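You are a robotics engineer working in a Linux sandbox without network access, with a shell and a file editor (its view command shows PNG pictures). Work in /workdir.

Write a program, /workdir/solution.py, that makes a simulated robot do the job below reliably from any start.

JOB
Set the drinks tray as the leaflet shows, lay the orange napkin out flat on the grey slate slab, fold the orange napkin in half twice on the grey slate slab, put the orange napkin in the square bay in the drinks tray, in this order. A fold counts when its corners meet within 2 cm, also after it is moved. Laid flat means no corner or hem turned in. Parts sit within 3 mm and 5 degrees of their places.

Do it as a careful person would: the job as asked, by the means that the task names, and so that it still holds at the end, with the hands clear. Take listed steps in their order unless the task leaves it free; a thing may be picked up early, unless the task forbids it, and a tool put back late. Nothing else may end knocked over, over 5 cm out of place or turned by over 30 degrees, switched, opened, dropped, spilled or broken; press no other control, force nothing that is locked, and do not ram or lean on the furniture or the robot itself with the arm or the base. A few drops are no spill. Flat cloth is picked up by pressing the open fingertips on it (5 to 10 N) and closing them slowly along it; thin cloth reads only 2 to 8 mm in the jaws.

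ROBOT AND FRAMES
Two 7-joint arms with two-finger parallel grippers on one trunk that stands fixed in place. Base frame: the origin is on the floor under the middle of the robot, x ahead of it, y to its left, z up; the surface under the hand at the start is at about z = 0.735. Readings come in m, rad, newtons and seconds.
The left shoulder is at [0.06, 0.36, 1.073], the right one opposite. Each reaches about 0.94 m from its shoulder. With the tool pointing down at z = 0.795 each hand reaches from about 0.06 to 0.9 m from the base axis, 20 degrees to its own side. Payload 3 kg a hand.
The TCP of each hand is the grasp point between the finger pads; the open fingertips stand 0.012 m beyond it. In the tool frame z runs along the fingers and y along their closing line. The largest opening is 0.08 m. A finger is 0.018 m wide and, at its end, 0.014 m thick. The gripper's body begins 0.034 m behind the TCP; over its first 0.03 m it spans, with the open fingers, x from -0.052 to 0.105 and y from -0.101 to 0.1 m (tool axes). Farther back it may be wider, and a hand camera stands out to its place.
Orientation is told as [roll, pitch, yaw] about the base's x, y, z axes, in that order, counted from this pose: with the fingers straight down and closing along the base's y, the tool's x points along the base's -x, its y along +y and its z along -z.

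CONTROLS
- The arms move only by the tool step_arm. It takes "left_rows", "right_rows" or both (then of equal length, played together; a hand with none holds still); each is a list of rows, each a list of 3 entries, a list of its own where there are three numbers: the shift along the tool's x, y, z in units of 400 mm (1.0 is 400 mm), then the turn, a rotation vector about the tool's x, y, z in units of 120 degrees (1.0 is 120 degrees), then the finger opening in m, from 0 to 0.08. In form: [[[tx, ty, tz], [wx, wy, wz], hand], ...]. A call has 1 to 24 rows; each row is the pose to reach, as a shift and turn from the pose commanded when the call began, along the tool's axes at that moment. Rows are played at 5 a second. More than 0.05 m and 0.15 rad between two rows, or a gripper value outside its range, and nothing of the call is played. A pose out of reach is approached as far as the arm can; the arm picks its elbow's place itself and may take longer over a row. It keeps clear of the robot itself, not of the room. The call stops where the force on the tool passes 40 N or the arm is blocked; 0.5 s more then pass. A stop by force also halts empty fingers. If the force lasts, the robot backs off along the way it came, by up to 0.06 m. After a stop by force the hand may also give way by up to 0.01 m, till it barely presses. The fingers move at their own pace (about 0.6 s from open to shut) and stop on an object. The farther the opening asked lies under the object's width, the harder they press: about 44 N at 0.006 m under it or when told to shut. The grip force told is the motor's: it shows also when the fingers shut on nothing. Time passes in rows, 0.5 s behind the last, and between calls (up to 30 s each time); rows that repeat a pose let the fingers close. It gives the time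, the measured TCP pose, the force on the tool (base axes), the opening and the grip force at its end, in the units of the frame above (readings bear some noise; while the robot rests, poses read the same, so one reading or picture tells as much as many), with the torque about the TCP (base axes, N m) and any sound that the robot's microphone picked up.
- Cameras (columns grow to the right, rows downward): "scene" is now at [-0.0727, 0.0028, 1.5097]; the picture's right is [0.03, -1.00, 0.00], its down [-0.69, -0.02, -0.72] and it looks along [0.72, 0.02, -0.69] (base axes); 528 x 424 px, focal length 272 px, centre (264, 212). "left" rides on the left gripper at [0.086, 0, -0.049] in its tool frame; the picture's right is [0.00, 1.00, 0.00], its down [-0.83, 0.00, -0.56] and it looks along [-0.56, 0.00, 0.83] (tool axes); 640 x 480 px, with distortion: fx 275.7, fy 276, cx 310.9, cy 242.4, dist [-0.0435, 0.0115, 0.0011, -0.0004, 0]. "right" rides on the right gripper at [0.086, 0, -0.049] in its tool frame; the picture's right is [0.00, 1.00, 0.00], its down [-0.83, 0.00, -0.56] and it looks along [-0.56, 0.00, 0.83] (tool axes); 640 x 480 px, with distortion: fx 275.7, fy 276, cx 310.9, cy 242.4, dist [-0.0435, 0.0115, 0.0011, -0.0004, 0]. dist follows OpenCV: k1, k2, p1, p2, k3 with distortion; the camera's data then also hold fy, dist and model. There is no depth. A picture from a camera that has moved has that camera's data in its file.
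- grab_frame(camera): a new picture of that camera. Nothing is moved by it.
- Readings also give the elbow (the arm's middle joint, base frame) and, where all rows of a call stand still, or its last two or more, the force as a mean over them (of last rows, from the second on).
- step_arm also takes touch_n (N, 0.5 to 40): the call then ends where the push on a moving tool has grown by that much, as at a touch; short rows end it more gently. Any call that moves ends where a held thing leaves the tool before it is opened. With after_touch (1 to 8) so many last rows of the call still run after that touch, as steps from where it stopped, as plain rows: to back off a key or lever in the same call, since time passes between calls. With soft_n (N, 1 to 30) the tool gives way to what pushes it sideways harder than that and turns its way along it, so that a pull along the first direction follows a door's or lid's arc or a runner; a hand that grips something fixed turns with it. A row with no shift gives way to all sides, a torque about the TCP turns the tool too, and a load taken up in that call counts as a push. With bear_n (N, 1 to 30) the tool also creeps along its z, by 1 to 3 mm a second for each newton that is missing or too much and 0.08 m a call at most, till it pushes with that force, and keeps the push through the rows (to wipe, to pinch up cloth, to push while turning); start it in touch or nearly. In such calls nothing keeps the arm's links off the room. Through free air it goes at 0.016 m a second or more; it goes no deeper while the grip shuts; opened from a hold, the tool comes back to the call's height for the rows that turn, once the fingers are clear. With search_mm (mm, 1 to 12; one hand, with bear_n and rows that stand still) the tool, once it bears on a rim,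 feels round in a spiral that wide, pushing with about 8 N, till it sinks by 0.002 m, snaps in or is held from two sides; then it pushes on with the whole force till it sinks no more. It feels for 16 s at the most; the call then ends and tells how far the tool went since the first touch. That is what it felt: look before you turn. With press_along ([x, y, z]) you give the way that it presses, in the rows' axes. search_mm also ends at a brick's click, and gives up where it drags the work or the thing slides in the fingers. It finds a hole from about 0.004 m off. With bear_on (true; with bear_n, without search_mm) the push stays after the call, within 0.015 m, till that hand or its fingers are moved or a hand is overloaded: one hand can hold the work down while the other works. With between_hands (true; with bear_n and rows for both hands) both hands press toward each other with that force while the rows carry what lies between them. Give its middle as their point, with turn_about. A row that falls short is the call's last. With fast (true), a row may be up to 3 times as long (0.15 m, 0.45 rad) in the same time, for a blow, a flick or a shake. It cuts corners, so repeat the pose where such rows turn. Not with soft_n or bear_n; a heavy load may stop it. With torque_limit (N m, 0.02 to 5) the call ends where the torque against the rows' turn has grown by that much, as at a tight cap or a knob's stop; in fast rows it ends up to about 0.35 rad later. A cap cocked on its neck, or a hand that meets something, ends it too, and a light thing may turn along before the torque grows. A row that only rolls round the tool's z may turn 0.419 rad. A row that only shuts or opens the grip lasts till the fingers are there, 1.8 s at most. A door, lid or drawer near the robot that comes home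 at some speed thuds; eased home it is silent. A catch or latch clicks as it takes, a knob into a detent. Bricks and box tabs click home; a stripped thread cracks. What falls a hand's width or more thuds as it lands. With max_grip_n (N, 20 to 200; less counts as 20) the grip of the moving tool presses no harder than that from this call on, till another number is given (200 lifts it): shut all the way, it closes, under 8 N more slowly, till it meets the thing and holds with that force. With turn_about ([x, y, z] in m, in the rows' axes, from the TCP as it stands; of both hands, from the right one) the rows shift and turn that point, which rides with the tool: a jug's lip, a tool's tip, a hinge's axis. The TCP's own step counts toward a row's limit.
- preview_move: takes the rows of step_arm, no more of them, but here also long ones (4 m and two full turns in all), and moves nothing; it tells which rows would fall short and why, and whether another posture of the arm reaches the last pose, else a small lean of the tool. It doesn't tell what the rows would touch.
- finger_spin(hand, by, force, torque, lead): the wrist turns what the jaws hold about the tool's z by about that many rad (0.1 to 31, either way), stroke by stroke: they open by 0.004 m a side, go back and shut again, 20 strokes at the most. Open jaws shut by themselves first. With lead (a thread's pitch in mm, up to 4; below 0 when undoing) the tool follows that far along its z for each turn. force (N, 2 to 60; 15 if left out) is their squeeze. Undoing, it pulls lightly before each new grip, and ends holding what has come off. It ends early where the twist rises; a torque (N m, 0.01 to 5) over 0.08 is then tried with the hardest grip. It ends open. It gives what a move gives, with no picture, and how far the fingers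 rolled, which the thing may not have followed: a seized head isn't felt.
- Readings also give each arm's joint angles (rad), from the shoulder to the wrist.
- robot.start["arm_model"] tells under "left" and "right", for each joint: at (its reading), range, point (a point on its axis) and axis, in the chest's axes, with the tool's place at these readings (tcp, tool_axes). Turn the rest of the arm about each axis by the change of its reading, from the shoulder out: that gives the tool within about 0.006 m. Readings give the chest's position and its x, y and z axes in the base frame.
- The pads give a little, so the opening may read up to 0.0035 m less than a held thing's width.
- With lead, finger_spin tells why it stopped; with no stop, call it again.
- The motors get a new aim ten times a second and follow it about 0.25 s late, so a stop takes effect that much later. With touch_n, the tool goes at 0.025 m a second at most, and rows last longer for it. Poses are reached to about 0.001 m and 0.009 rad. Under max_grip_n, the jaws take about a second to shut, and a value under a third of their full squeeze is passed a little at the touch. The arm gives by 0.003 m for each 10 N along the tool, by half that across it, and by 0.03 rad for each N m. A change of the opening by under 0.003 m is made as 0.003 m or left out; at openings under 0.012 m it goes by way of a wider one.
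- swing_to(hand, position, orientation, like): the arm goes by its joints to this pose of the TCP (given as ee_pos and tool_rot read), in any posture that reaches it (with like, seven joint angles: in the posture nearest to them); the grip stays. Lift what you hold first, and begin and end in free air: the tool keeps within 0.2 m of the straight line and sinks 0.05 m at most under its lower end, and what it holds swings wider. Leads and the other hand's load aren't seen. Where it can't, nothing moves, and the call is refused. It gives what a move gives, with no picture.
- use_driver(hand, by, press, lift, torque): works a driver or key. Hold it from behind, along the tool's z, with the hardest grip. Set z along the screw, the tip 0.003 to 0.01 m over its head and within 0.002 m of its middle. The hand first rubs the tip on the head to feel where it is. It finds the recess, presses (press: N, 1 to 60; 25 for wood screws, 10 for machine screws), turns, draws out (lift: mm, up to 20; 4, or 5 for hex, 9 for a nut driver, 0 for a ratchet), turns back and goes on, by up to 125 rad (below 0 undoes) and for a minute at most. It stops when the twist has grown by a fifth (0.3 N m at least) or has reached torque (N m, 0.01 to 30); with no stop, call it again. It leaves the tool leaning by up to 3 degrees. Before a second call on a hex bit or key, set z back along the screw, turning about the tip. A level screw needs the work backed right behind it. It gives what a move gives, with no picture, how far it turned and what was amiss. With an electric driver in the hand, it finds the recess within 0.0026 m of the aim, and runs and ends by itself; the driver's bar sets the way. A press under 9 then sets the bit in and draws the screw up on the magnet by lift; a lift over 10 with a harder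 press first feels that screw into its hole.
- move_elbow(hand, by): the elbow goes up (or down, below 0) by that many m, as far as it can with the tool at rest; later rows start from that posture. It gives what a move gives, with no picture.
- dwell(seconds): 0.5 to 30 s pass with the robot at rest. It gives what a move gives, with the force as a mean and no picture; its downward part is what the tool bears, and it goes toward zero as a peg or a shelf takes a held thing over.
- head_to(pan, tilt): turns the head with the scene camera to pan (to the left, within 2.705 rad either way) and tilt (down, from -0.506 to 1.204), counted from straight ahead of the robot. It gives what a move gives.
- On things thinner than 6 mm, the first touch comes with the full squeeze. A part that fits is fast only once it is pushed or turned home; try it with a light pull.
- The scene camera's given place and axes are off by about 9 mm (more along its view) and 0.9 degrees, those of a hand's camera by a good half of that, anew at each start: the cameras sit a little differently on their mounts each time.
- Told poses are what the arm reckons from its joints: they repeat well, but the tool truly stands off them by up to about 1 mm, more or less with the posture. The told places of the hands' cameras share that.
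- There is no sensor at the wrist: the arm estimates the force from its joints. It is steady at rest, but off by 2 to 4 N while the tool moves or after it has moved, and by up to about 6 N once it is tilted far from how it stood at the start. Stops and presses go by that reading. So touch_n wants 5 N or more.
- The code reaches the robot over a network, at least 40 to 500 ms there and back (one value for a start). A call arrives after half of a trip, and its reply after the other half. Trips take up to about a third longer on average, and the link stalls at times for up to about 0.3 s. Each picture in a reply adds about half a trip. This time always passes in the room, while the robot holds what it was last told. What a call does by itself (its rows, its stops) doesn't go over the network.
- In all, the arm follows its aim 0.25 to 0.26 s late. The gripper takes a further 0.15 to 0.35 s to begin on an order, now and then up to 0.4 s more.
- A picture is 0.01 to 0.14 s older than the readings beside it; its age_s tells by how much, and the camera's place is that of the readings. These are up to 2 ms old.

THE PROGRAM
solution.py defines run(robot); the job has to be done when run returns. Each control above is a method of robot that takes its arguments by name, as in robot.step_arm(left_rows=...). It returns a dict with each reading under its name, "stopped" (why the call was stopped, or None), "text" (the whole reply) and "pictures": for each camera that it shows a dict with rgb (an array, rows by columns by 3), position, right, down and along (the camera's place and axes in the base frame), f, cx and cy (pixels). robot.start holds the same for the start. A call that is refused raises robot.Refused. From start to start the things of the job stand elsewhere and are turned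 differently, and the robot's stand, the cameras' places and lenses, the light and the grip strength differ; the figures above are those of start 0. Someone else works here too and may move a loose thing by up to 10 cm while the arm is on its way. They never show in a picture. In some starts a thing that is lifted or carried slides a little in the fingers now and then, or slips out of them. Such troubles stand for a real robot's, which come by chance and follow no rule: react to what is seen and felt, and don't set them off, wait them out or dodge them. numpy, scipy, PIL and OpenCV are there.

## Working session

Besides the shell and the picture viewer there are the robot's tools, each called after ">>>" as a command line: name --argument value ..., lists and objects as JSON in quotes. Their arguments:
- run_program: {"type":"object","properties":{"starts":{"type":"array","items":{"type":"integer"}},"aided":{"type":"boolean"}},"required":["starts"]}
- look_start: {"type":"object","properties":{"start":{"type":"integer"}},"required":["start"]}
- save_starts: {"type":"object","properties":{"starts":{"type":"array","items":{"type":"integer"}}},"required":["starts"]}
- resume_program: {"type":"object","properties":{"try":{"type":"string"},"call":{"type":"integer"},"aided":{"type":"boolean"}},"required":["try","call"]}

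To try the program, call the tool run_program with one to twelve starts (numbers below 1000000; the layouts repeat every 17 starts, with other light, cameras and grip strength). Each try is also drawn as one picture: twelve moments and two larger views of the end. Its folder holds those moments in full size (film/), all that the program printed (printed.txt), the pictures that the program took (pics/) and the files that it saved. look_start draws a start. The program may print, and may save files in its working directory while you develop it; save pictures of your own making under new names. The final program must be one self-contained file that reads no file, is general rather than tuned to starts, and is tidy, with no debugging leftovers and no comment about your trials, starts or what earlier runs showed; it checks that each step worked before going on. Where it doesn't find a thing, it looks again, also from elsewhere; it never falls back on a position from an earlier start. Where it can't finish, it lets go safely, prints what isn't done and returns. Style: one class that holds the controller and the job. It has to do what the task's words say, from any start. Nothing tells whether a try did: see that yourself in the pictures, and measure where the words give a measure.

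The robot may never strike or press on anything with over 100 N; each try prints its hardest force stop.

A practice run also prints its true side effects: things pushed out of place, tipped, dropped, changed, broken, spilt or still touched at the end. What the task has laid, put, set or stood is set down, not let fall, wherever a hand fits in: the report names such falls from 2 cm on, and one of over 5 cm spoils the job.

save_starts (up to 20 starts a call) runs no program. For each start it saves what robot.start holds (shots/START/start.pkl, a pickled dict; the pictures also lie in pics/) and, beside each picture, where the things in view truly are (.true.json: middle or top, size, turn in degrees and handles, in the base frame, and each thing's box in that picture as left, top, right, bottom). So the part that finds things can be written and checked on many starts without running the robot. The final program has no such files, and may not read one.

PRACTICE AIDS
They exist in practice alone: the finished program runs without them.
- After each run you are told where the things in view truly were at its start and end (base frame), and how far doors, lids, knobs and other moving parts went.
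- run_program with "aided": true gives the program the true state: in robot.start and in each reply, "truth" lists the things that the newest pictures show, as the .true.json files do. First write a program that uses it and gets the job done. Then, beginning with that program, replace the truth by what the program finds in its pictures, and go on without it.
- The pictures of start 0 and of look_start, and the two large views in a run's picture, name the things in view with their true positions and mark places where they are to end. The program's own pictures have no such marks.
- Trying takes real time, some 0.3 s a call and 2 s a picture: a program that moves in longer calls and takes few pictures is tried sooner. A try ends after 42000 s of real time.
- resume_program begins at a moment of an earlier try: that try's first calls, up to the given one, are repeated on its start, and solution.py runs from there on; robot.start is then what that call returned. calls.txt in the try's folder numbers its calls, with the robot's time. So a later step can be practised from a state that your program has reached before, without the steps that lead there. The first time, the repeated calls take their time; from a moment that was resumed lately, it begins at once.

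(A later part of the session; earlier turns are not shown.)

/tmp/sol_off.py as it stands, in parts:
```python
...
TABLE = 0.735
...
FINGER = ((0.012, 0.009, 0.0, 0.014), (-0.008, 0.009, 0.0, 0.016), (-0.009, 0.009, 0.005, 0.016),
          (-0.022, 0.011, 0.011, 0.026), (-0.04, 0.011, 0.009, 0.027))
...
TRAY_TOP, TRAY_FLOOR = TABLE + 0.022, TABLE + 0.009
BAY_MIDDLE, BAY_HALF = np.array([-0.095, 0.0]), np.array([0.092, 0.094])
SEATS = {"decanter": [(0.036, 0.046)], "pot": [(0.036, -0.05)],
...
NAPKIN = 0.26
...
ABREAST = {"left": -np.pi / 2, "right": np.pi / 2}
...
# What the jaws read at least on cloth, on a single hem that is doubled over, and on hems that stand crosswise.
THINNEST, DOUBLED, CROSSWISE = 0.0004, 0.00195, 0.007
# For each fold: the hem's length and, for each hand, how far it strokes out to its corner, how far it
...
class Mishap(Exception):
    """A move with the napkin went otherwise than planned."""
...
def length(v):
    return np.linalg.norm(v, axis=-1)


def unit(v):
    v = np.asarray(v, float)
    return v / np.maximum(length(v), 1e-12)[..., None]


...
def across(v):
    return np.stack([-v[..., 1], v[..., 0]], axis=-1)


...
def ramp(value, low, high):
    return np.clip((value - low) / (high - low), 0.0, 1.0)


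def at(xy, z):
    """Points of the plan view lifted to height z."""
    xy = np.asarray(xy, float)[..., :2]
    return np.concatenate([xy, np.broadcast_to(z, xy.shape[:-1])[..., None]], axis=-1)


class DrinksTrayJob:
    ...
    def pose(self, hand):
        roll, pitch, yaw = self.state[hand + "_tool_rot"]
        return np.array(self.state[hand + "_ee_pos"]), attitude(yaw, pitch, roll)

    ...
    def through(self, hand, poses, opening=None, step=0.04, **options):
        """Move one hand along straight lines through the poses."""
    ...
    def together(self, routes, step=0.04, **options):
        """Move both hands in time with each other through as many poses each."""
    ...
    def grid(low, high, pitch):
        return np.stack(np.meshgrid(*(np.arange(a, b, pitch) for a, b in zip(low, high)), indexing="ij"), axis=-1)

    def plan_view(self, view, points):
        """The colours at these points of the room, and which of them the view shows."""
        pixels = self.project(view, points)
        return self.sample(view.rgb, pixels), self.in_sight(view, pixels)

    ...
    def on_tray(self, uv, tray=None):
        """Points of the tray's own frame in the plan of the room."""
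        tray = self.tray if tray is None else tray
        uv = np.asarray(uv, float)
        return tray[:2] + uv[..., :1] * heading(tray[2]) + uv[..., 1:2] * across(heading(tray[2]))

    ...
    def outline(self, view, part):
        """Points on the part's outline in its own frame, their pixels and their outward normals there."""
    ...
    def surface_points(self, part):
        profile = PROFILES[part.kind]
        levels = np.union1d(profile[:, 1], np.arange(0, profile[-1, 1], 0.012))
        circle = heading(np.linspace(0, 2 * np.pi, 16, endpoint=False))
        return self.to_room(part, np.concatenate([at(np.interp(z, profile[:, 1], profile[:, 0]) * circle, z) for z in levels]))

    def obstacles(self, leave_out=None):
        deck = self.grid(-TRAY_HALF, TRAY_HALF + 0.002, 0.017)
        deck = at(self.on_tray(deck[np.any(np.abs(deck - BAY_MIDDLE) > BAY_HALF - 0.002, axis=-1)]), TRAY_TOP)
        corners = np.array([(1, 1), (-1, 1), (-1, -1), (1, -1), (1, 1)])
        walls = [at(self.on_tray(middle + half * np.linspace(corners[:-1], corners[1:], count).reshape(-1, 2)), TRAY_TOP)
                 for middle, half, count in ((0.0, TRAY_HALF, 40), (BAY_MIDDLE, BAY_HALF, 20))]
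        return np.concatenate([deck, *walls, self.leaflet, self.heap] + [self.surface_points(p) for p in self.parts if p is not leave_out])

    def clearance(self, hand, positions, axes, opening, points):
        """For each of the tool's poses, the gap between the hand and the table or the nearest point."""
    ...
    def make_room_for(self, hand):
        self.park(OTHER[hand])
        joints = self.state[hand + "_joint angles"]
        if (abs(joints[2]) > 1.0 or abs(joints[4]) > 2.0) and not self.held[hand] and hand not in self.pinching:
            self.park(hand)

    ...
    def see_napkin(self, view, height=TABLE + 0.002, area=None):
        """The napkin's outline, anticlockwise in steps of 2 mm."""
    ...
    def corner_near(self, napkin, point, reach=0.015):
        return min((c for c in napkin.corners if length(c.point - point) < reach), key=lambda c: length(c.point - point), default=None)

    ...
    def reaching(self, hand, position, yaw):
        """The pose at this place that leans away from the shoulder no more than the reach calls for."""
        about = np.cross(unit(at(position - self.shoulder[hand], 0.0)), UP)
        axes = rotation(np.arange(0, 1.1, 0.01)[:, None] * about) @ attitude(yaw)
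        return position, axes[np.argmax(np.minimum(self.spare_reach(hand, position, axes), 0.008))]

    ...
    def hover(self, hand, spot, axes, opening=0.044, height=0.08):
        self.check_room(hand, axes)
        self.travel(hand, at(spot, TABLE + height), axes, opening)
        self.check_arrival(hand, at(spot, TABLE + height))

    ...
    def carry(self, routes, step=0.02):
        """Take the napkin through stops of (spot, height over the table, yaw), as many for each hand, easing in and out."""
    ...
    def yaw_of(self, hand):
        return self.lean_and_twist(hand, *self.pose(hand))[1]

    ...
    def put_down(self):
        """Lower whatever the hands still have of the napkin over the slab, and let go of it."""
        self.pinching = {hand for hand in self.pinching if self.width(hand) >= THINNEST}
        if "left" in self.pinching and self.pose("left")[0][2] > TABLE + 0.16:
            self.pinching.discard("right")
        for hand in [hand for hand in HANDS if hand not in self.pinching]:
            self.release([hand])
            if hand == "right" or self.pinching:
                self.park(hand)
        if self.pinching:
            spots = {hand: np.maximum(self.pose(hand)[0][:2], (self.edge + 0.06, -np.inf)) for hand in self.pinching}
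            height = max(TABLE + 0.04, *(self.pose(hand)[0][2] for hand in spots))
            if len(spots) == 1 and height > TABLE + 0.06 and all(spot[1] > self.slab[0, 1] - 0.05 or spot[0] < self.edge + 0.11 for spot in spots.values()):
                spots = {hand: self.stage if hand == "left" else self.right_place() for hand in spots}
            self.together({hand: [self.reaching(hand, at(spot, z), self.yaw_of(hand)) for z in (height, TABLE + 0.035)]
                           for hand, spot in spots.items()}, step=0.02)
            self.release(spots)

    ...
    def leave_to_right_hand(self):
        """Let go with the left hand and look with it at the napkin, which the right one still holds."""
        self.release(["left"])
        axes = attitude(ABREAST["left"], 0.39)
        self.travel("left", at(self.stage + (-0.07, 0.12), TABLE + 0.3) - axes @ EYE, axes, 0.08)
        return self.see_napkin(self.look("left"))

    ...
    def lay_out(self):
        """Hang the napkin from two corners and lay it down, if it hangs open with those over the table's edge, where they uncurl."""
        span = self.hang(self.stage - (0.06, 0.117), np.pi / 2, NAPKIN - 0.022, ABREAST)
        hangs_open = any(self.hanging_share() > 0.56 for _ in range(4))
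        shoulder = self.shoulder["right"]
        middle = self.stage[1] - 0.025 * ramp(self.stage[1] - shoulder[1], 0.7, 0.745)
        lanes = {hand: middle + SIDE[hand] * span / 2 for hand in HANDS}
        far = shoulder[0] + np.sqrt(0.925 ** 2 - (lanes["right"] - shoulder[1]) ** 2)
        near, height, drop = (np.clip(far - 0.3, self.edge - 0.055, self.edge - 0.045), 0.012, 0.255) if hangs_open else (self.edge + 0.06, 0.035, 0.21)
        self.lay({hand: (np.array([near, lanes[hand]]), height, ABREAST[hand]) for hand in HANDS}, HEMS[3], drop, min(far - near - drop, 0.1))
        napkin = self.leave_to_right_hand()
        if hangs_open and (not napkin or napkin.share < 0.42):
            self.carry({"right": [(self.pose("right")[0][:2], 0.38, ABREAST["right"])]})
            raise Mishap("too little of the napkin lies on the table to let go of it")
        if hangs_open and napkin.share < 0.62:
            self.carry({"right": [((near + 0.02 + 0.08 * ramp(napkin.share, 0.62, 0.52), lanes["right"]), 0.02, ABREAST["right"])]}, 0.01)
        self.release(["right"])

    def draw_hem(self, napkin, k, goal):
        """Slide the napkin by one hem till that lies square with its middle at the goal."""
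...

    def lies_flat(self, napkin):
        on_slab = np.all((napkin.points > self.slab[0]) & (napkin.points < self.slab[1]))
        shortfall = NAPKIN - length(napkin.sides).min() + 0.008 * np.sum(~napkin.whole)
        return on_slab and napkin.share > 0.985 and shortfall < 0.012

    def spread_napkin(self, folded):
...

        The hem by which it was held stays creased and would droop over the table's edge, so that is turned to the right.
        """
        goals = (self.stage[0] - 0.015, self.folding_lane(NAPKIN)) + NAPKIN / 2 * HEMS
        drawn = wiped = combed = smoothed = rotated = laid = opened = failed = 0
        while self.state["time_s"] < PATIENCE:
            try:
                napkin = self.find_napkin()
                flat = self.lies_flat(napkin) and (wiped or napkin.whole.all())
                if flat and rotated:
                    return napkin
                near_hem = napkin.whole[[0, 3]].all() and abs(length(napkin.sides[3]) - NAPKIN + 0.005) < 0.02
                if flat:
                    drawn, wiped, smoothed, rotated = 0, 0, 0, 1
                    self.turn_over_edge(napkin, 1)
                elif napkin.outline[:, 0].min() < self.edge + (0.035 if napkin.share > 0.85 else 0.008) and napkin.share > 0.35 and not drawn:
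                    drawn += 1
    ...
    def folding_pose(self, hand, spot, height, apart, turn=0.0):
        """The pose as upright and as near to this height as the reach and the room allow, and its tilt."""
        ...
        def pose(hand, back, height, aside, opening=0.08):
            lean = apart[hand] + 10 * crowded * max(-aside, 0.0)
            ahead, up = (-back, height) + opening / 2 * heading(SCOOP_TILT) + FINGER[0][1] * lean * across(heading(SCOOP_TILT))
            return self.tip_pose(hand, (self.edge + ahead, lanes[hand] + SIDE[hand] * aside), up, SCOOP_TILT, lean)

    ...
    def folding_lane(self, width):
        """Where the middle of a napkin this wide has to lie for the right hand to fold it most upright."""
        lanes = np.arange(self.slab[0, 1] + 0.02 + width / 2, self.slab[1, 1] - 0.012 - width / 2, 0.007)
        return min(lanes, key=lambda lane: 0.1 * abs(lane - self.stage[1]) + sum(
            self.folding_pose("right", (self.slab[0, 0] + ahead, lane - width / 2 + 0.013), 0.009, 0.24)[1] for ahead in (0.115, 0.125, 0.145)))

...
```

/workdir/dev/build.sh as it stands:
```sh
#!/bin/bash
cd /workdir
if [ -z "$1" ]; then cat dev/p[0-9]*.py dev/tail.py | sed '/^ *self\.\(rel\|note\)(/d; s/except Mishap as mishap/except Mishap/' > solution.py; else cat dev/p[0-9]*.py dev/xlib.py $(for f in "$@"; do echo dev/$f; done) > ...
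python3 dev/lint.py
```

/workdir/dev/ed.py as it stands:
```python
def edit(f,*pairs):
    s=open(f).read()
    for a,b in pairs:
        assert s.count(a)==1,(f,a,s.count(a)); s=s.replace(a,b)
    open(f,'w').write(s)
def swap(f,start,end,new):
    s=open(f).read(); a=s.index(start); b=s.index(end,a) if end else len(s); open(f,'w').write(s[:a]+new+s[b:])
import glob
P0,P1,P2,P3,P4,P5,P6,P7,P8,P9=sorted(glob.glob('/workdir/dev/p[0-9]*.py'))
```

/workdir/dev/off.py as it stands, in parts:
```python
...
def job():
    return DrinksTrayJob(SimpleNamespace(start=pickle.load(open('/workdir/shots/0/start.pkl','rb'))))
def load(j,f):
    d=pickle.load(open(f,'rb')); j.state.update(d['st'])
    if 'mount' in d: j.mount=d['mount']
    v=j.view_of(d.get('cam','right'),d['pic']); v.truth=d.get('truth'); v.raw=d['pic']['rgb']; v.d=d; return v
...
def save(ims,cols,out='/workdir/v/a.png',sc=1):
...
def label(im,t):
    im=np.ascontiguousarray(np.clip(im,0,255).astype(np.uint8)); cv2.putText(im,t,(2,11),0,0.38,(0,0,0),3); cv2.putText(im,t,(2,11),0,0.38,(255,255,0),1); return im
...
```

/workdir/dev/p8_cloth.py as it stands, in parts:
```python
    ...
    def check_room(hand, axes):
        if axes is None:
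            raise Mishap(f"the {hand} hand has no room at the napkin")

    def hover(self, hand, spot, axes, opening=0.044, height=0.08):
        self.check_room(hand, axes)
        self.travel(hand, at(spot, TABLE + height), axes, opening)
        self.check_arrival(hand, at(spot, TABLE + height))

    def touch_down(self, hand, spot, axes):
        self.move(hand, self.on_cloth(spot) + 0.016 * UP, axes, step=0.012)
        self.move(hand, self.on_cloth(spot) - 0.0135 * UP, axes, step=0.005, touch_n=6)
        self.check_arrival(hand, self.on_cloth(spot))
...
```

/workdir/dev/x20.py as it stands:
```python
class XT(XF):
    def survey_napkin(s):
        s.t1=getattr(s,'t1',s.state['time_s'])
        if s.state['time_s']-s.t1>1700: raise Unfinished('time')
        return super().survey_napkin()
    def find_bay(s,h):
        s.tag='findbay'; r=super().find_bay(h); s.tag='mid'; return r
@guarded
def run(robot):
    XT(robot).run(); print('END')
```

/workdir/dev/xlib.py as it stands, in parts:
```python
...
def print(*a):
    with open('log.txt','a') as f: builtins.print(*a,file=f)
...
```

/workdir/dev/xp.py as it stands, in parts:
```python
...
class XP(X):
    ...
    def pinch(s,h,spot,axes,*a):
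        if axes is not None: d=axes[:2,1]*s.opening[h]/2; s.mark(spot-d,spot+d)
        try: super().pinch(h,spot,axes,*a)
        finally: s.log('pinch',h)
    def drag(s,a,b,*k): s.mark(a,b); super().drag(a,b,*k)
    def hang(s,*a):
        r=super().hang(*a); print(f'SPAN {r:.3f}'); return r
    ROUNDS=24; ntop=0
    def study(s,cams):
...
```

```bash
cd /workdir; cat > dev/t_corner.py <<'EOF'
exec(open('/workdir/dev/off.py').read())
ims=[]
for a in sys.argv[1:]:
    r,n,*k=a.split(':'); k=int(k[0]) if k else 1
    r=glob.glob(f'/workdir/runs/*start{r}')[-1]
    j=job(); j.__dict__.update(pickle.load(open(f'{r}/state.pk','rb')))
    f=glob.glob(f'{r}/{int(n):03d}*.pkl')[0]; v=load(j,f); j.tray=v.d['tray']; j.white=v.d['white']
    nap=j.see_napkin(v); c=nap.points[k]
    low=c-0.06; pl=j.grid(low,c+0.06,0.0004)
    col=j.plan_view(v,at(pl,TABLE+0.002))[0]
    im=np.ascontiguousarray(np.clip(col,0,255).astype(np.uint8))
    if im.max()<3: im=np.ascontiguousarray(np.clip(col*255,0,255).astype(np.uint8))
    for p in nap.outline[::2]:
        q=((p-low)/0.0004).astype(int); cv2.circle(im,(int(q[1]),int(q[0])),1,(0,255,255),-1)
    for p in [t for t in v.truth if 'napkin' in t['name']][0]['own_corners']:
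        q=((np.array(p[:2])-low)/0.0004).astype(int); cv2.circle(im,(int(q[1]),int(q[0])),3,(0,0,255),-1)
    cn=j.corner_near(nap,c)
    if cn is not None:
        around=np.roll(nap.outline,-cn.index,axis=0); st,w=around[[9,-9]],unit(around[[24,-24]]-around[[9,-9]])
        t=f'{w[0]@w[1]:.2f} {np.abs(np.sum((cn.point-st)*across(w),axis=1)).max()*1e3:.1f}'
    else: t='none'
    ims.append(label(im[::-1,::-1],a+' '+t))
save(ims,4)
EOF
python3 dev/t_corner.py 161:128 161:135 161:142 163:102 163:103 162:121 154:105 155:103 159:157 159:145 157:91 161:120
```

```text
(no output)
```

View /workdir/v/a.png

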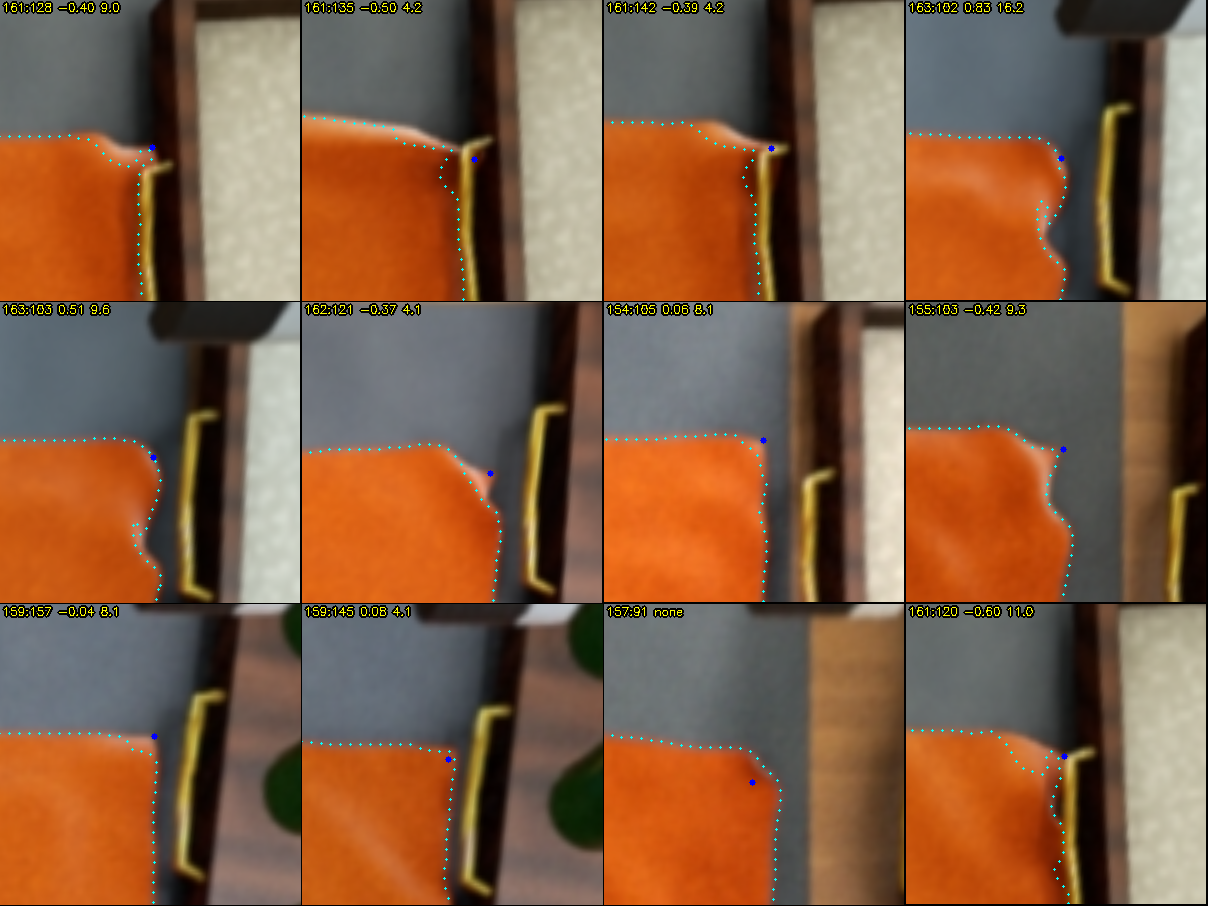

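```bash
cd /workdir; cat > dev/t_handle.py <<'EOF'
exec(open('/workdir/dev/off.py').read())
r='/workdir/runs/050_start163'
j=job(); j.__dict__.update(pickle.load(open(f'{r}/state.pk','rb')))
fs=sorted(glob.glob(f'{r}/*sv.pkl'))[-11:]
vs=[load(j,f) for f in fs]; j.tray=vs[-1].d['tray']; j.white=vs[-1].d['white']
ims=[]
for end in (-1,1):
  for h in (0.010,0.014,0.018,0.022,0.026,0.030):
    g=j.grid((0.18,-0.06),(0.225,0.06),0.0004)*(end,1)
    acc=[]
    for v in vs:
        col,seen=j.plan_view(v,at(j.on_tray(g),TABLE+h))
        if seen.mean()>0.9: acc.append(col)
    im=np.median(acc,axis=0)
    ims.append(label(im,f'{end} h{h} n{len(acc)}'))
save(ims,3,sc=1.3)
EOF
python3 dev/t_handle.py
```

```text
(no output)
```

View /workdir/v/a.png

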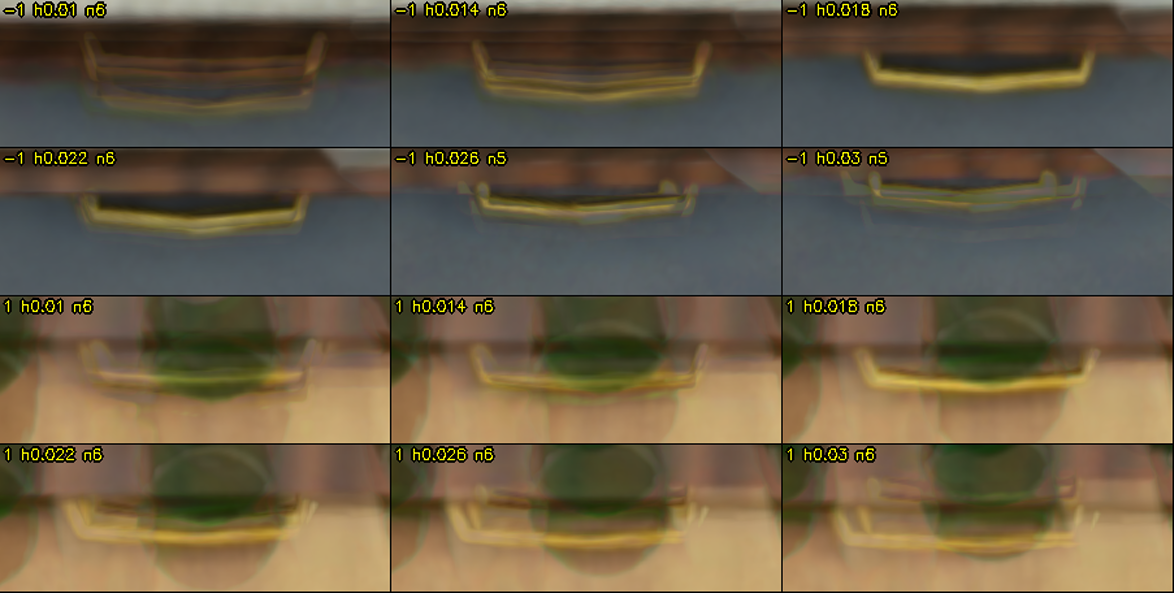

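```bash
cd /workdir; mkdir -p dev/bak050; cp dev/p[0-9]*.py dev/bak050/
cat > dev/t_lane.py <<'EOF'
exec(open('/workdir/dev/off.py').read())
for r in sorted(glob.glob('/workdir/runs/050_*')):
    j=job(); j.__dict__.update(pickle.load(open(f'{r}/state.pk','rb')))
    o=[]
    for w in (NAPKIN,NAPKIN/2):
        lane=j.folding_lane(w)
        o+=[round(lane,3),[round(j.folding_pose('right',(j.slab[0,0]+a,lane-w/2+0.013),0.009,0.24)[1],2) for a in (0.115,0.145,0.175)]]
    print(r[-3:],np.round(j.tray,3),np.round(j.stage,3),*o)
EOF
python3 dev/t_lane.py | sed 's/np.float64//g' > /tmp/lane0.txt
python3 - <<'EOF'
exec(open('/workdir/dev/ed.py').read())
edit(P0,("THINNEST, DOUBLED, CROSSWISE = 0.0004, 0.00195, 0.007","THINNEST, DOUBLED, CROSSWISE = 0.0004, 0.00205, 0.007"),
 ("BAY_MIDDLE, BAY_HALF =","TRAY_HANDLES = np.array([(u, v) for u in (-0.207, 0.207) for v in np.linspace(-0.036, 0.036, 9)])\nBAY_MIDDLE, BAY_HALF ="))
edit(P5,("        return np.concatenate([deck, *walls, self.leaflet, self.heap] + [self.surface_points(p) for p in self.parts if p is not leave_out])",
"""        parts = [self.surface_points(part) for part in self.parts if part is not leave_out]
        return np.concatenate([deck, *walls, at(self.on_tray(TRAY_HANDLES), TABLE + 0.02), self.leaflet, self.heap, *parts])"""))
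edit(P8,("""        napkin = self.leave_to_right_hand()
        if hangs_open and (not napkin or napkin.share < 0.42):
            self.carry({"right": [(self.pose("right")[0][:2], 0.38, ABREAST["right"])]})
            raise Mishap("too little of the napkin lies on the table to let go of it")
        if hangs_open and napkin.share < 0.62:
            self.carry({"right": [((near + 0.02 + 0.08 * ramp(napkin.share, 0.62, 0.52), lanes["right"]), 0.02, ABREAST["right"])]}, 0.01)
""","""        napkin = self.leave_to_right_hand()
        self.make_room_for("right")
        if hangs_open and (not napkin or napkin.share < 0.42):
            self.carry({"right": [((near, lanes["right"]), 0.38, ABREAST["right"])]})
            raise Mishap("too little of the napkin lies on the table to let go of it")
        if hangs_open and napkin.share < 0.62:
            inward = 0.02 + 0.08 * ramp(napkin.share, 0.62, 0.52)
            self.carry({"right": [((near + ahead, lanes["right"]), 0.035, ABREAST["right"]) for ahead in (0.0, inward)]}, 0.01)
"""),
("""            self.together({hand: [self.reaching(hand, at(spot, z), self.yaw_of(hand)) for z in (height, TABLE + 0.035)]
                           for hand, spot in spots.items()}, step=0.02)
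""","""            stops = {hand: (at(self.pose(hand)[0], height), at(spot, height), at(spot, TABLE + 0.035)) for hand, spot in spots.items()}
            self.together({hand: [self.reaching(hand, stop, self.yaw_of(hand)) for stop in stops[hand]] for hand in stops}, step=0.02)
"""),
("""    def lies_flat(self, napkin):
        on_slab = np.all((napkin.points > self.slab[0]) & (napkin.points < self.slab[1]))
        shortfall = NAPKIN - length(napkin.sides).min() + 0.008 * np.sum(~napkin.whole)
""","""    def lies_flat(self, napkin, pinched):
        \"\"\"Whether the napkin shows its full size on the slab; the corners by which it was pinched may keep a dent.\"\"\"
        on_slab = np.all((napkin.points > self.slab[0]) & (napkin.points < self.slab[1]))
        shortfall = NAPKIN - length(napkin.sides).min() + 0.008 * np.sum(~np.delete(napkin.whole, pinched))
"""),
("flat = self.lies_flat(napkin) and","flat = self.lies_flat(napkin, [1] if rotated else []) and"))
EOF
python3 dev/t_lane.py | sed 's/np.float64//g' > /tmp/lane1.txt; paste -d'\n' /tmp/lane0.txt /tmp/lane1.txt; python3 dev/t_wipe.py 050_start163:102 050_start154:105 | cut -c1-150 | grep -v boxes
```

```text
154 [ 0.782 -0.058 -1.554] [0.718 0.318] 0.296 [(0.0), (0.02), (0.18)] 0.231 [(0.0), (0.02), (0.18)]
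154 [ 0.782 -0.058 -1.554] [0.718 0.318] 0.296 [(0.0), (0.02), (0.18)] 0.231 [(0.0), (0.02), (0.18)]
155 [ 0.768 -0.121  1.55 ] [0.719 0.263] 0.254 [(0.0), (0.58), (0.78)] 0.252 [(0.0), (0.12), (0.3)]
155 [ 0.768 -0.121  1.55 ] [0.719 0.263] 0.254 [(0.0), (0.58), (0.78)] 0.252 [(0.0), (0.12), (0.3)]
156 [ 0.796 -0.044 -1.51 ] [0.719 0.327] 0.296 [(0.0), (0.02), (0.2)] 0.231 [(0.0), (0.02), (0.2)]
156 [ 0.796 -0.044 -1.51 ] [0.719 0.327] 0.296 [(0.0), (0.02), (0.2)] 0.231 [(0.0), (0.02), (0.2)]
157 [ 0.787 -0.091 -1.656] [0.721 0.314] 0.299 [(0.0), (0.04), (0.22)] 0.234 [(0.0), (0.04), (0.22)]
157 [ 0.787 -0.091 -1.656] [0.721 0.314] 0.299 [(0.0), (0.04), (0.22)] 0.234 [(0.0), (0.04), (0.22)]
158 [0.797 0.005 1.579] [0.719 0.35 ] 0.334 [(0.2), (0.3), (0.62)] 0.276 [(0.06), (0.24), (0.64)]
158 [0.797 0.005 1.579] [0.719 0.35 ] 0.334 [(0.2), (0.3), (0.62)] 0.276 [(0.06), (0.24), (0.64)]
159 [0.786 0.026 1.457] [0.719 0.389] 0.362 [(0.18), (0.44), (0.64)] 0.297 [(0.18), (0.44), (0.64)]
159 [0.786 0.026 1.457] [0.719 0.389] 0.362 [(0.18), (0.44), (0.64)] 0.297 [(0.18), (0.44), (0.64)]
160 [ 0.795 -0.062 -1.662] [0.719 0.295] 0.281 [(0.0), (0.0), (0.12)] 0.223 [(0.0), (0.0), (0.14)]
160 [ 0.795 -0.062 -1.662] [0.719 0.295] 0.281 [(0.0), (0.0), (0.12)] 0.223 [(0.0), (0.0), (0.14)]
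161 [ 0.793  0.005 -1.528] [0.719 0.351] 0.332 [(0.02), (0.2), (0.4)] 0.267 [(0.02), (0.2), (0.4)]
161 [ 0.793  0.005 -1.528] [0.719 0.351] 0.332 [(0.02), (0.2), (0.4)] 0.267 [(0.02), (0.2), (0.4)]
162 [ 0.802 -0.017  1.514] [0.719 0.34 ] 0.325 [(0.0), (0.16), (0.52)] 0.26 [(0.0), (0.16), (0.52)]
162 [ 0.802 -0.017  1.514] [0.719 0.34 ] 0.325 [(0.0), (0.16), (0.52)] 0.26 [(0.0), (0.16), (0.52)]
163 [ 0.8   -0.049 -1.595] [0.719 0.323] 0.297 [(0.0), (0.02), (0.2)] 0.232 [(0.0), (0.02), (0.2)]
163 [ 0.8   -0.049 -1.595] [0.719 0.323] 0.297 [(0.0), (0.02), (0.2)] 0.232 [(0.0), (0.02), (0.2)]
164 [ 0.787 -0.068 -1.636] [0.721 0.315] 0.296 [(0.0), (0.02), (0.2)] 0.231 [(0.0), (0.02), (0.2)]
164 [ 0.787 -0.068 -1.636] [0.721 0.315] 0.296 [(0.0), (0.02), (0.2)] 0.231 [(0.0), (0.02), (0.2)]
165 [ 0.758 -0.133 -1.59 ] [0.72  0.231] 0.232 [(0.0), (0.0), (0.0)] 0.223 [(0.0), (0.0), (0.16)]
165 [ 0.758 -0.133 -1.59 ] [0.72  0.231] 0.232 [(0.0), (0.0), (0.0)] 0.223 [(0.0), (0.0), (0.16)]
050_start163:102 tray [ 0.7999 -0.0486 -1.5945] [[0.5747 0.169 ]
 [0.8294 0.1681]
 [0.8341 0.4218]
 [0.5769 0.4311]] [ True False  True  True]
[('walnut drinks tray', [0.8, -0.05, 0.746], -91.0), ('square bay in the drinks tray', None, -91.0)]
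 try [0.8154 0.1851] [ 0.7011 -0.713 ] None
 try [0.8175 0.183 ] [ 0.9415 -0.3371] None
 try [0.8175 0.183 ] [ 0.3212 -0.947 ] None
 try [0.8189 0.1816] [1.     0.0062] [ 0.06  0.   -1.  ]
  clear [ 8.1  8.1 10.7 11.1 11.1 11.1 11.1 11.1 34.1]
050_start154:105 tray [ 0.7822 -0.058  -1.5542] [[0.5717 0.1622]
 [0.8294 0.161 ]
 [0.835  0.421 ]
 [0.5761 0.426 ]] [ True False  True  True]
[('walnut drinks tray', [0.784, -0.059, 0.746], -89.0), ('square bay in the drinks tray', None, -89.0)]
 try [0.8156 0.1773] [ 0.6944 -0.7196] None
 try [0.8176 0.1751] [ 0.9382 -0.346 ] [ 0.08 -0.03 -1.  ]
  clear [39.  27.9 12.7 13.2 13.2 13.2 13.2 13.2 34.5]
```

```bash
cd /workdir; python3 - <<'EOF'
exec(open('/workdir/dev/ed.py').read())
edit(P8,("""        if axes is not None:
            self.make_room_for("left")
            self.hover("left", spot + stops[0][0] * way, axes, opening, 0.06)
            lowest = TABLE + np.abs(axes[2, [2, 0]]) @ FINGER[0][:2]
            self.through("left", [(at(spot + ahead * way, lowest + up), axes) for ahead, up in stops], step=0.008)
        return axes is not None
""","""        if axes is None:
            return False
        lowest = TABLE + np.abs(axes[2, [2, 0]]) @ FINGER[0][:2]
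        path = np.array([at(spot + ahead * way, lowest + up) for ahead, up in stops])
        if self.clearance("left", path, np.tile(axes, (len(path), 1, 1)), opening, self.obstacles()).min() < 0.004:
            return False
        self.make_room_for("left")
        self.hover("left", path[0], axes, opening, 0.06)
        self.through("left", [(position, axes) for position in path], step=0.008)
        return True
"""))
EOF
dev/build.sh xp.py xf.py x20.py; cat dev/smoke.sh; dev/smoke.sh 2>/dev/null | head -20 | cut -c1-200
```

```text
#!/bin/bash
cd /workdir
H=0 SEE=1 FLAT=1 PATCH='J=DrinksTrayJob; J.check_folded=lambda s,n,w,*k:n; J.slide_out=lambda s,n,l,o:{"right":np.array([.497,.2]),"left":np.array([.497,.46])}; tn=J.turn_napkin; J.turn_napkin=lambda s,n,t,g:n; fc=J.far_corner; J.far_corner=lambda s,h,p:p' timeout 500 python3 dev/mock.py runs/020_start36/243top.pkl | tail -2; grep -A12 CRASH /tmp/mock/log.txt | head -30; grep MISHAP /tmp/mock/log.txt | cut -c1-120 | sed 's/\] .*//' | sort | uniq -c
H=0 SEE=1 PATCH='XF.ROUNDS=3' timeout 500 python3 dev/mock.py runs/020_start36/{235,242,243}top.pkl | tail -1; grep -A12 CRASH /tmp/mock/log.txt | head -30; grep MISHAP /tmp/mock/log.txt | cut -c1-120 | sed 's/\] .*//' | sort | uniq -c
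ok 4 calls 13 s
CRASH Traceback (most recent call last):
  File "/workdir/solution.py", line 2149, in run
    try: f(robot)
         ~^^^^^^^
  File "/workdir/solution.py", line 2205, in run
    XT(robot).run(); print('END')
    ~~~~~~~~~~~~~^^
  File "/workdir/solution.py", line 2021, in run
    self.serve_napkin()
    ~~~~~~~~~~~~~~~~~^^
  File "/workdir/solution.py", line 1991, in serve_napkin
    napkin = self.spread_napkin(folded)
  File "/workdir/solution.py", line 1750, in spread_napkin
ok 641 calls 1724 s
     10 MISHAP the hands do not get hold of the napkin's hem ['f', 'fold', 'take_hem'
     32 MISHAP the napkin's hem does not lie along the table's edge ['slide_out'
```

```bash
cd /workdir; cat dev/p2_camera.py dev/p3_trayvision.py
```

```text
    # ----------------------------------------------------------------- cameras

    def look(self, camera):
        return self.view_of(camera, self.robot.grab_frame(camera=camera)["pictures"][camera])

    def view_of(self, camera, picture):
        rgb = cv2.GaussianBlur(np.asarray(picture["rgb"], np.float32), (0, 0), 0.6)
        view = SimpleNamespace(
            camera=camera, rgb=rgb, origin=np.array(picture["position"], float),
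            axes=Rotation.from_matrix(np.column_stack([picture[k] for k in ("right", "down", "along")])).as_matrix(),
            focal=np.array([picture["f"], picture.get("fy", picture["f"])]),
            centre=np.array([picture["cx"], picture["cy"]]), dist=np.array(picture.get("dist", np.zeros(5)), float),
            free=np.ones(rgb.shape[:2], np.uint8))
        if camera in HANDS:
            view.tool, view.gap = self.pose(camera), self.width(camera)
            self.mask_fingers(view)
        return view

    def mask_fingers(self, view):
        """Mark the pixels that the camera's own hand covers."""
        position, axes = view.tool
        view.free[:] = 1
        for side in (-1, 1):
            for low, high in zip(FINGER[:-1], FINGER[1:]):
                corners = np.array([(x * half, side * (view.gap / 2 + y), z) for z, half, inner, outer in (low, high)
                                    for x in (-1, 1) for y in (inner, outer)])
                self.paint(view, view.free, position + corners @ axes.T, 0)
        palm = np.array([(x, y, -0.037) for x in (-0.02, 0.02) for y in np.linspace(-0.04, 0.04, 5)])
        view.free[max(0, int(self.project(view, position + palm @ axes.T)[:, 1].min())):] = 0
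        margin = 4 if self.mount[view.camera].any() else 22
        view.free = cv2.erode(view.free, cv2.getStructuringElement(cv2.MORPH_ELLIPSE, (2 * margin + 1,) * 2))

    def paint(self, view, canvas, points, value):
        cv2.fillConvexPoly(canvas, cv2.convexHull(np.round(self.project(view, points)).astype(np.int32)), value)

    def frame(self, view):
        """The camera's place and axes with the error of its mount taken out."""
        mount = self.mount[view.camera]
        return view.origin + view.axes @ mount[:3], turned(view.axes, mount[3:])

    def project(self, view, points):
        origin, axes = self.frame(view)
        local = (points - origin) @ axes
        depth = np.maximum(local[..., 2], 0.005)
        x, y = local[..., 0] / depth, local[..., 1] / depth
        k1, k2, p1, p2, k3 = view.dist[:5]
        r2 = np.minimum(x * x + y * y, 3.0)
        gain = 1 + r2 * (k1 + r2 * (k2 + r2 * k3)) + np.clip(2 * (p1 * y + p2 * x), -0.02, 0.02)
        return np.stack([x * gain + p2 * r2, y * gain + p1 * r2], axis=-1) * view.focal + view.centre

    @staticmethod
    def sample(image, pixels):
        flat = np.asarray(pixels, np.float32).reshape(-1, 2)
        padded = np.resize(flat, (-(-max(len(flat), 1) // 512), 512, 2))
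        values = cv2.remap(image, padded, None, cv2.INTER_LINEAR, borderMode=cv2.BORDER_REPLICATE)
        return values.reshape(-1, *image.shape[2:])[:len(flat)].reshape(pixels.shape[:-1] + image.shape[2:])

    def in_sight(self, view, pixels, free=None):
        size = np.array(view.rgb.shape[1::-1])
        return np.all((pixels > 2) & (pixels < size - 3), axis=-1) & (self.sample(view.free if free is None else free, pixels) > 0)

    @staticmethod
    def grid(low, high, pitch):
        return np.stack(np.meshgrid(*(np.arange(a, b, pitch) for a, b in zip(low, high)), indexing="ij"), axis=-1)

    def plan_view(self, view, points):
        """The colours at these points of the room, and which of them the view shows."""
        pixels = self.project(view, points)
        return self.sample(view.rgb, pixels), self.in_sight(view, pixels)

    def tones(self, view, rgb=None):
        """Redness, yellowness and lightness, each as a logarithm and counted from the bay's lining."""
        tone = np.log(((view.rgb if rgb is None else rgb) + 14.0) / (self.white[view.camera] + 14.0).astype(np.float32))
        return tone[..., 0] - tone[..., 1], tone[..., 1] - tone[..., 2], np.maximum(tone[..., 0], tone[..., 1])

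    def edge_strength(self, view, pixels, normals, offsets, rising=False):
        """How sharply the colour changes along each normal; where rising is set, only getting brighter counts."""
        probes = pixels[:, None] + offsets[:, None] * normals[:, None]
        profile = sum(self.sample(view.rgb, probes + k * across(normals)[:, None]) for k in (-1, 0, 1)) / 3
        slope = 2 * ndimage.gaussian_filter1d(profile, 1.1, axis=1, order=1, mode="nearest")
        return np.where(np.reshape(rising, (-1, 1)), np.maximum(slope.sum(-1), 0) / 3 ** 0.5, length(slope))

    def find_edges(self, view, pixels, normals, reach, rising=False, free=None):
        """Where the picture's edges cross these normals, and how clear they are (0 to 1)."""
        offsets = np.arange(-reach - 2, reach + 2.01, 0.5)
        strength = self.edge_strength(view, pixels, normals, offsets, rising)[:, 3:-3]
        middle, offsets = strength[:, 1:-1], offsets[4:-4]
        peaks = (middle >= strength[:, :-2]) & (middle > strength[:, 2:])
        best = np.argmax(peaks * middle * np.exp(-0.5 * (offsets / reach) ** 2), axis=1)
        rows = np.arange(len(best))
        before, peak, after = (strength[rows, best + k] for k in range(3))
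        shift = offsets[best] + np.clip(0.25 * (after - before) / np.maximum(2 * peak - before - after, 1e-6), -0.5, 0.5)
        seen = np.all([self.in_sight(view, pixels + k * (reach + 1) * normals, free) for k in (-1, 0, 1)], axis=0)
        return pixels + shift[:, None] * normals, seen * peaks[rows, best] * ramp(peak, 3.0, 17.0)

    # ---------------------------------------------------------- seeing the tray

    def on_tray(self, uv, tray=None):
        """Points of the tray's own frame in the plan of the room."""
        tray = self.tray if tray is None else tray
        uv = np.asarray(uv, float)
        return tray[:2] + uv[..., :1] * heading(tray[2]) + uv[..., 1:2] * across(heading(tray[2]))

    def in_tray(self, xy):
        offset = np.asarray(xy)[..., :2] - self.tray[:2]
        return np.stack([offset @ heading(self.tray[2]), offset @ across(heading(self.tray[2]))], axis=-1)

    def spot_tray(self, views, near=None):
        """The rough pose of the tray from its pale bay with dark wood all round, anywhere or near a given pose."""
        pitch = 0.004
        places = self.grid((0.36, -0.75), (1.16, 0.6), pitch)
        total, count = np.zeros(places.shape[:2]), np.zeros(places.shape[:2])
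        for view in views:
            colours, seen = self.plan_view(view, at(places, TRAY_TOP - 0.005))
            total += seen * np.log(colours[..., 1] + 25.0)
            count += seen
        picture = np.where(count > 0, total / np.maximum(count, 1), total.sum() / count.sum()).astype(np.float32)
        window = self.grid((-0.24, -0.24), (0.242, 0.242), pitch)
        best = (-1.0, None)
        for angle in np.radians(np.arange(-180, 180, 2.0)) if near is None else near[2] + np.radians(np.arange(-40, 41, 2.0)):
            uv = np.stack([window @ heading(angle), window @ across(heading(angle))], axis=-1)
            beside, beyond = np.abs(uv - BAY_MIDDLE) < BAY_HALF, np.max(np.abs(uv) - TRAY_HALF, axis=-1)
            sides = [(beyond < 0) & beside[..., 1 - k] & (sign * (uv - BAY_MIDDLE)[..., k] > BAY_HALF[k]) for k in (0, 1) for sign in (1, -1)]
            lining, table, *wood = (cv2.matchTemplate(picture, (mask / mask.sum()).astype(np.float32), cv2.TM_CCORR)
                                    for mask in (beside.all(axis=-1), np.abs(beyond - 0.008) < 0.008, *sides))
            match = np.prod(np.maximum([table - wood[0], *(lining - wood)], 0), axis=0)
            centres = places[:match.shape[0], :match.shape[1]] - window[0, 0]
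            if near is not None:
                match *= length(centres - near[:2]) < 0.13
            if match.max() > best[0]:
                best = (float(match.max()), np.append(centres.reshape(-1, 2)[match.argmax()], angle))
        return best[1]

    def tray_edges(self, view, bay_only):
        """Points (u, v, z) on the tray's edges that this view shows, their bright sides and their kinds."""
        eye = self.in_tray(self.frame(view)[0])
        points, bright, rising = [], [], []
        for axis, sign in itertools.product((0, 1), (-1, 1)):
            out, along = sign * np.eye(2)[axis], np.eye(2)[1 - axis]
            for middle, half, is_bay in ((BAY_MIDDLE, BAY_HALF, True), (np.zeros(2), TRAY_HALF, False)):
                inside = (eye - middle) @ out < half[axis]
                if is_bay or (inside and not bay_only):
                    steps = np.arange(0.016 - half[1 - axis], half[1 - axis] - 0.015, 0.005)
                    points.append(at(middle + out * half[axis] + steps[:, None] * along, TRAY_FLOOR if is_bay and inside else TRAY_TOP))
                    bright.append(np.tile(-out if is_bay else out, (len(steps), 1)))
                    rising.append(np.full(len(steps), is_bay))
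        for kind, seats in ({} if bay_only else SEATS).items():
            ring = heading(np.arange(0, 2 * np.pi, 0.004 / SEAT_RADIUS[kind]))
            for seat in seats:
                points.append(at(seat + SEAT_RADIUS[kind] * ring, TRAY_TOP))
                bright.append(ring)
                rising.append(np.full(len(ring), True))
        return np.concatenate(points), np.concatenate(bright), np.concatenate(rising)

    def match_tray(self, view, reach, free=None):
        points, bright, rising = self.tray_edges(view, reach > 8)
        pixels, beside, ahead = (self.project(view, at(self.on_tray(points[:, :2] + 0.001 * shift), points[:, 2]))
                                 for shift in (0 * bright, across(bright), bright))
        normals = across(unit(beside - pixels))
        normals *= np.sign(np.sum(normals * (ahead - pixels), axis=1))[:, None]
        found, weights = self.find_edges(view, pixels, normals, reach, rising, free)
        shown = self.in_sight(view, pixels, free)
        return SimpleNamespace(view=view, points=points[shown], found=found[shown], normals=normals[shown], weights=weights[shown])

    def tray_misfit(self, match, tray):
        pixels = self.project(match.view, at(self.on_tray(match.points, tray), match.points[:, 2]))
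        return np.sum((pixels - match.found) * match.normals, axis=1)

    def fit_tray(self, views, reaches=(5, 3, 2), calibrate=None):
        """Fit the tray's pose to its edges, and with it the mount of the camera to calibrate.

        Gives for each view the share of its edge points that agree."""
        masks = [self.unhidden(view) for view in views]
        for reach in reaches:
            matches = [self.match_tray(view, reach, free) for view, free in zip(views, masks)]

            def misfit(values):
                terms = [(values[:3] - self.tray) / [0.01, 0.01, 0.05]]
                if calibrate:
                    self.mount[calibrate] = values[3:].copy()
                    terms.append(values[3:] / np.repeat([0.003, 0.006], 3))
                return np.concatenate(terms + [m.weights * self.tray_misfit(m, values[:3]) for m in matches])

            start = np.concatenate([self.tray, self.mount[calibrate] if calibrate else []])
            values = least_squares(misfit, start, loss="soft_l1" if reach > 8 else "cauchy", f_scale=reach / 5, x_scale=0.001, max_nfev=25).x
            misfit(values)
            self.tray = values[:3]
        return [np.sum((np.abs(self.tray_misfit(m, self.tray)) < 1.2) & (m.weights > 0.05)) / max(len(m.points), 40) for m in matches]

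    def balance_colours(self, views):
        lining = at(self.on_tray(self.grid(BAY_MIDDLE - 0.05, BAY_MIDDLE + 0.05, 0.004)), TRAY_FLOOR)
        shades = [np.median(colours[seen], axis=0) for colours, seen in (self.plan_view(v, lining) for v in views) if seen.sum() > 50]
        self.white[views[0].camera] = np.median([shade for shade in shades if shade.max() < 245] or shades, axis=0)
```

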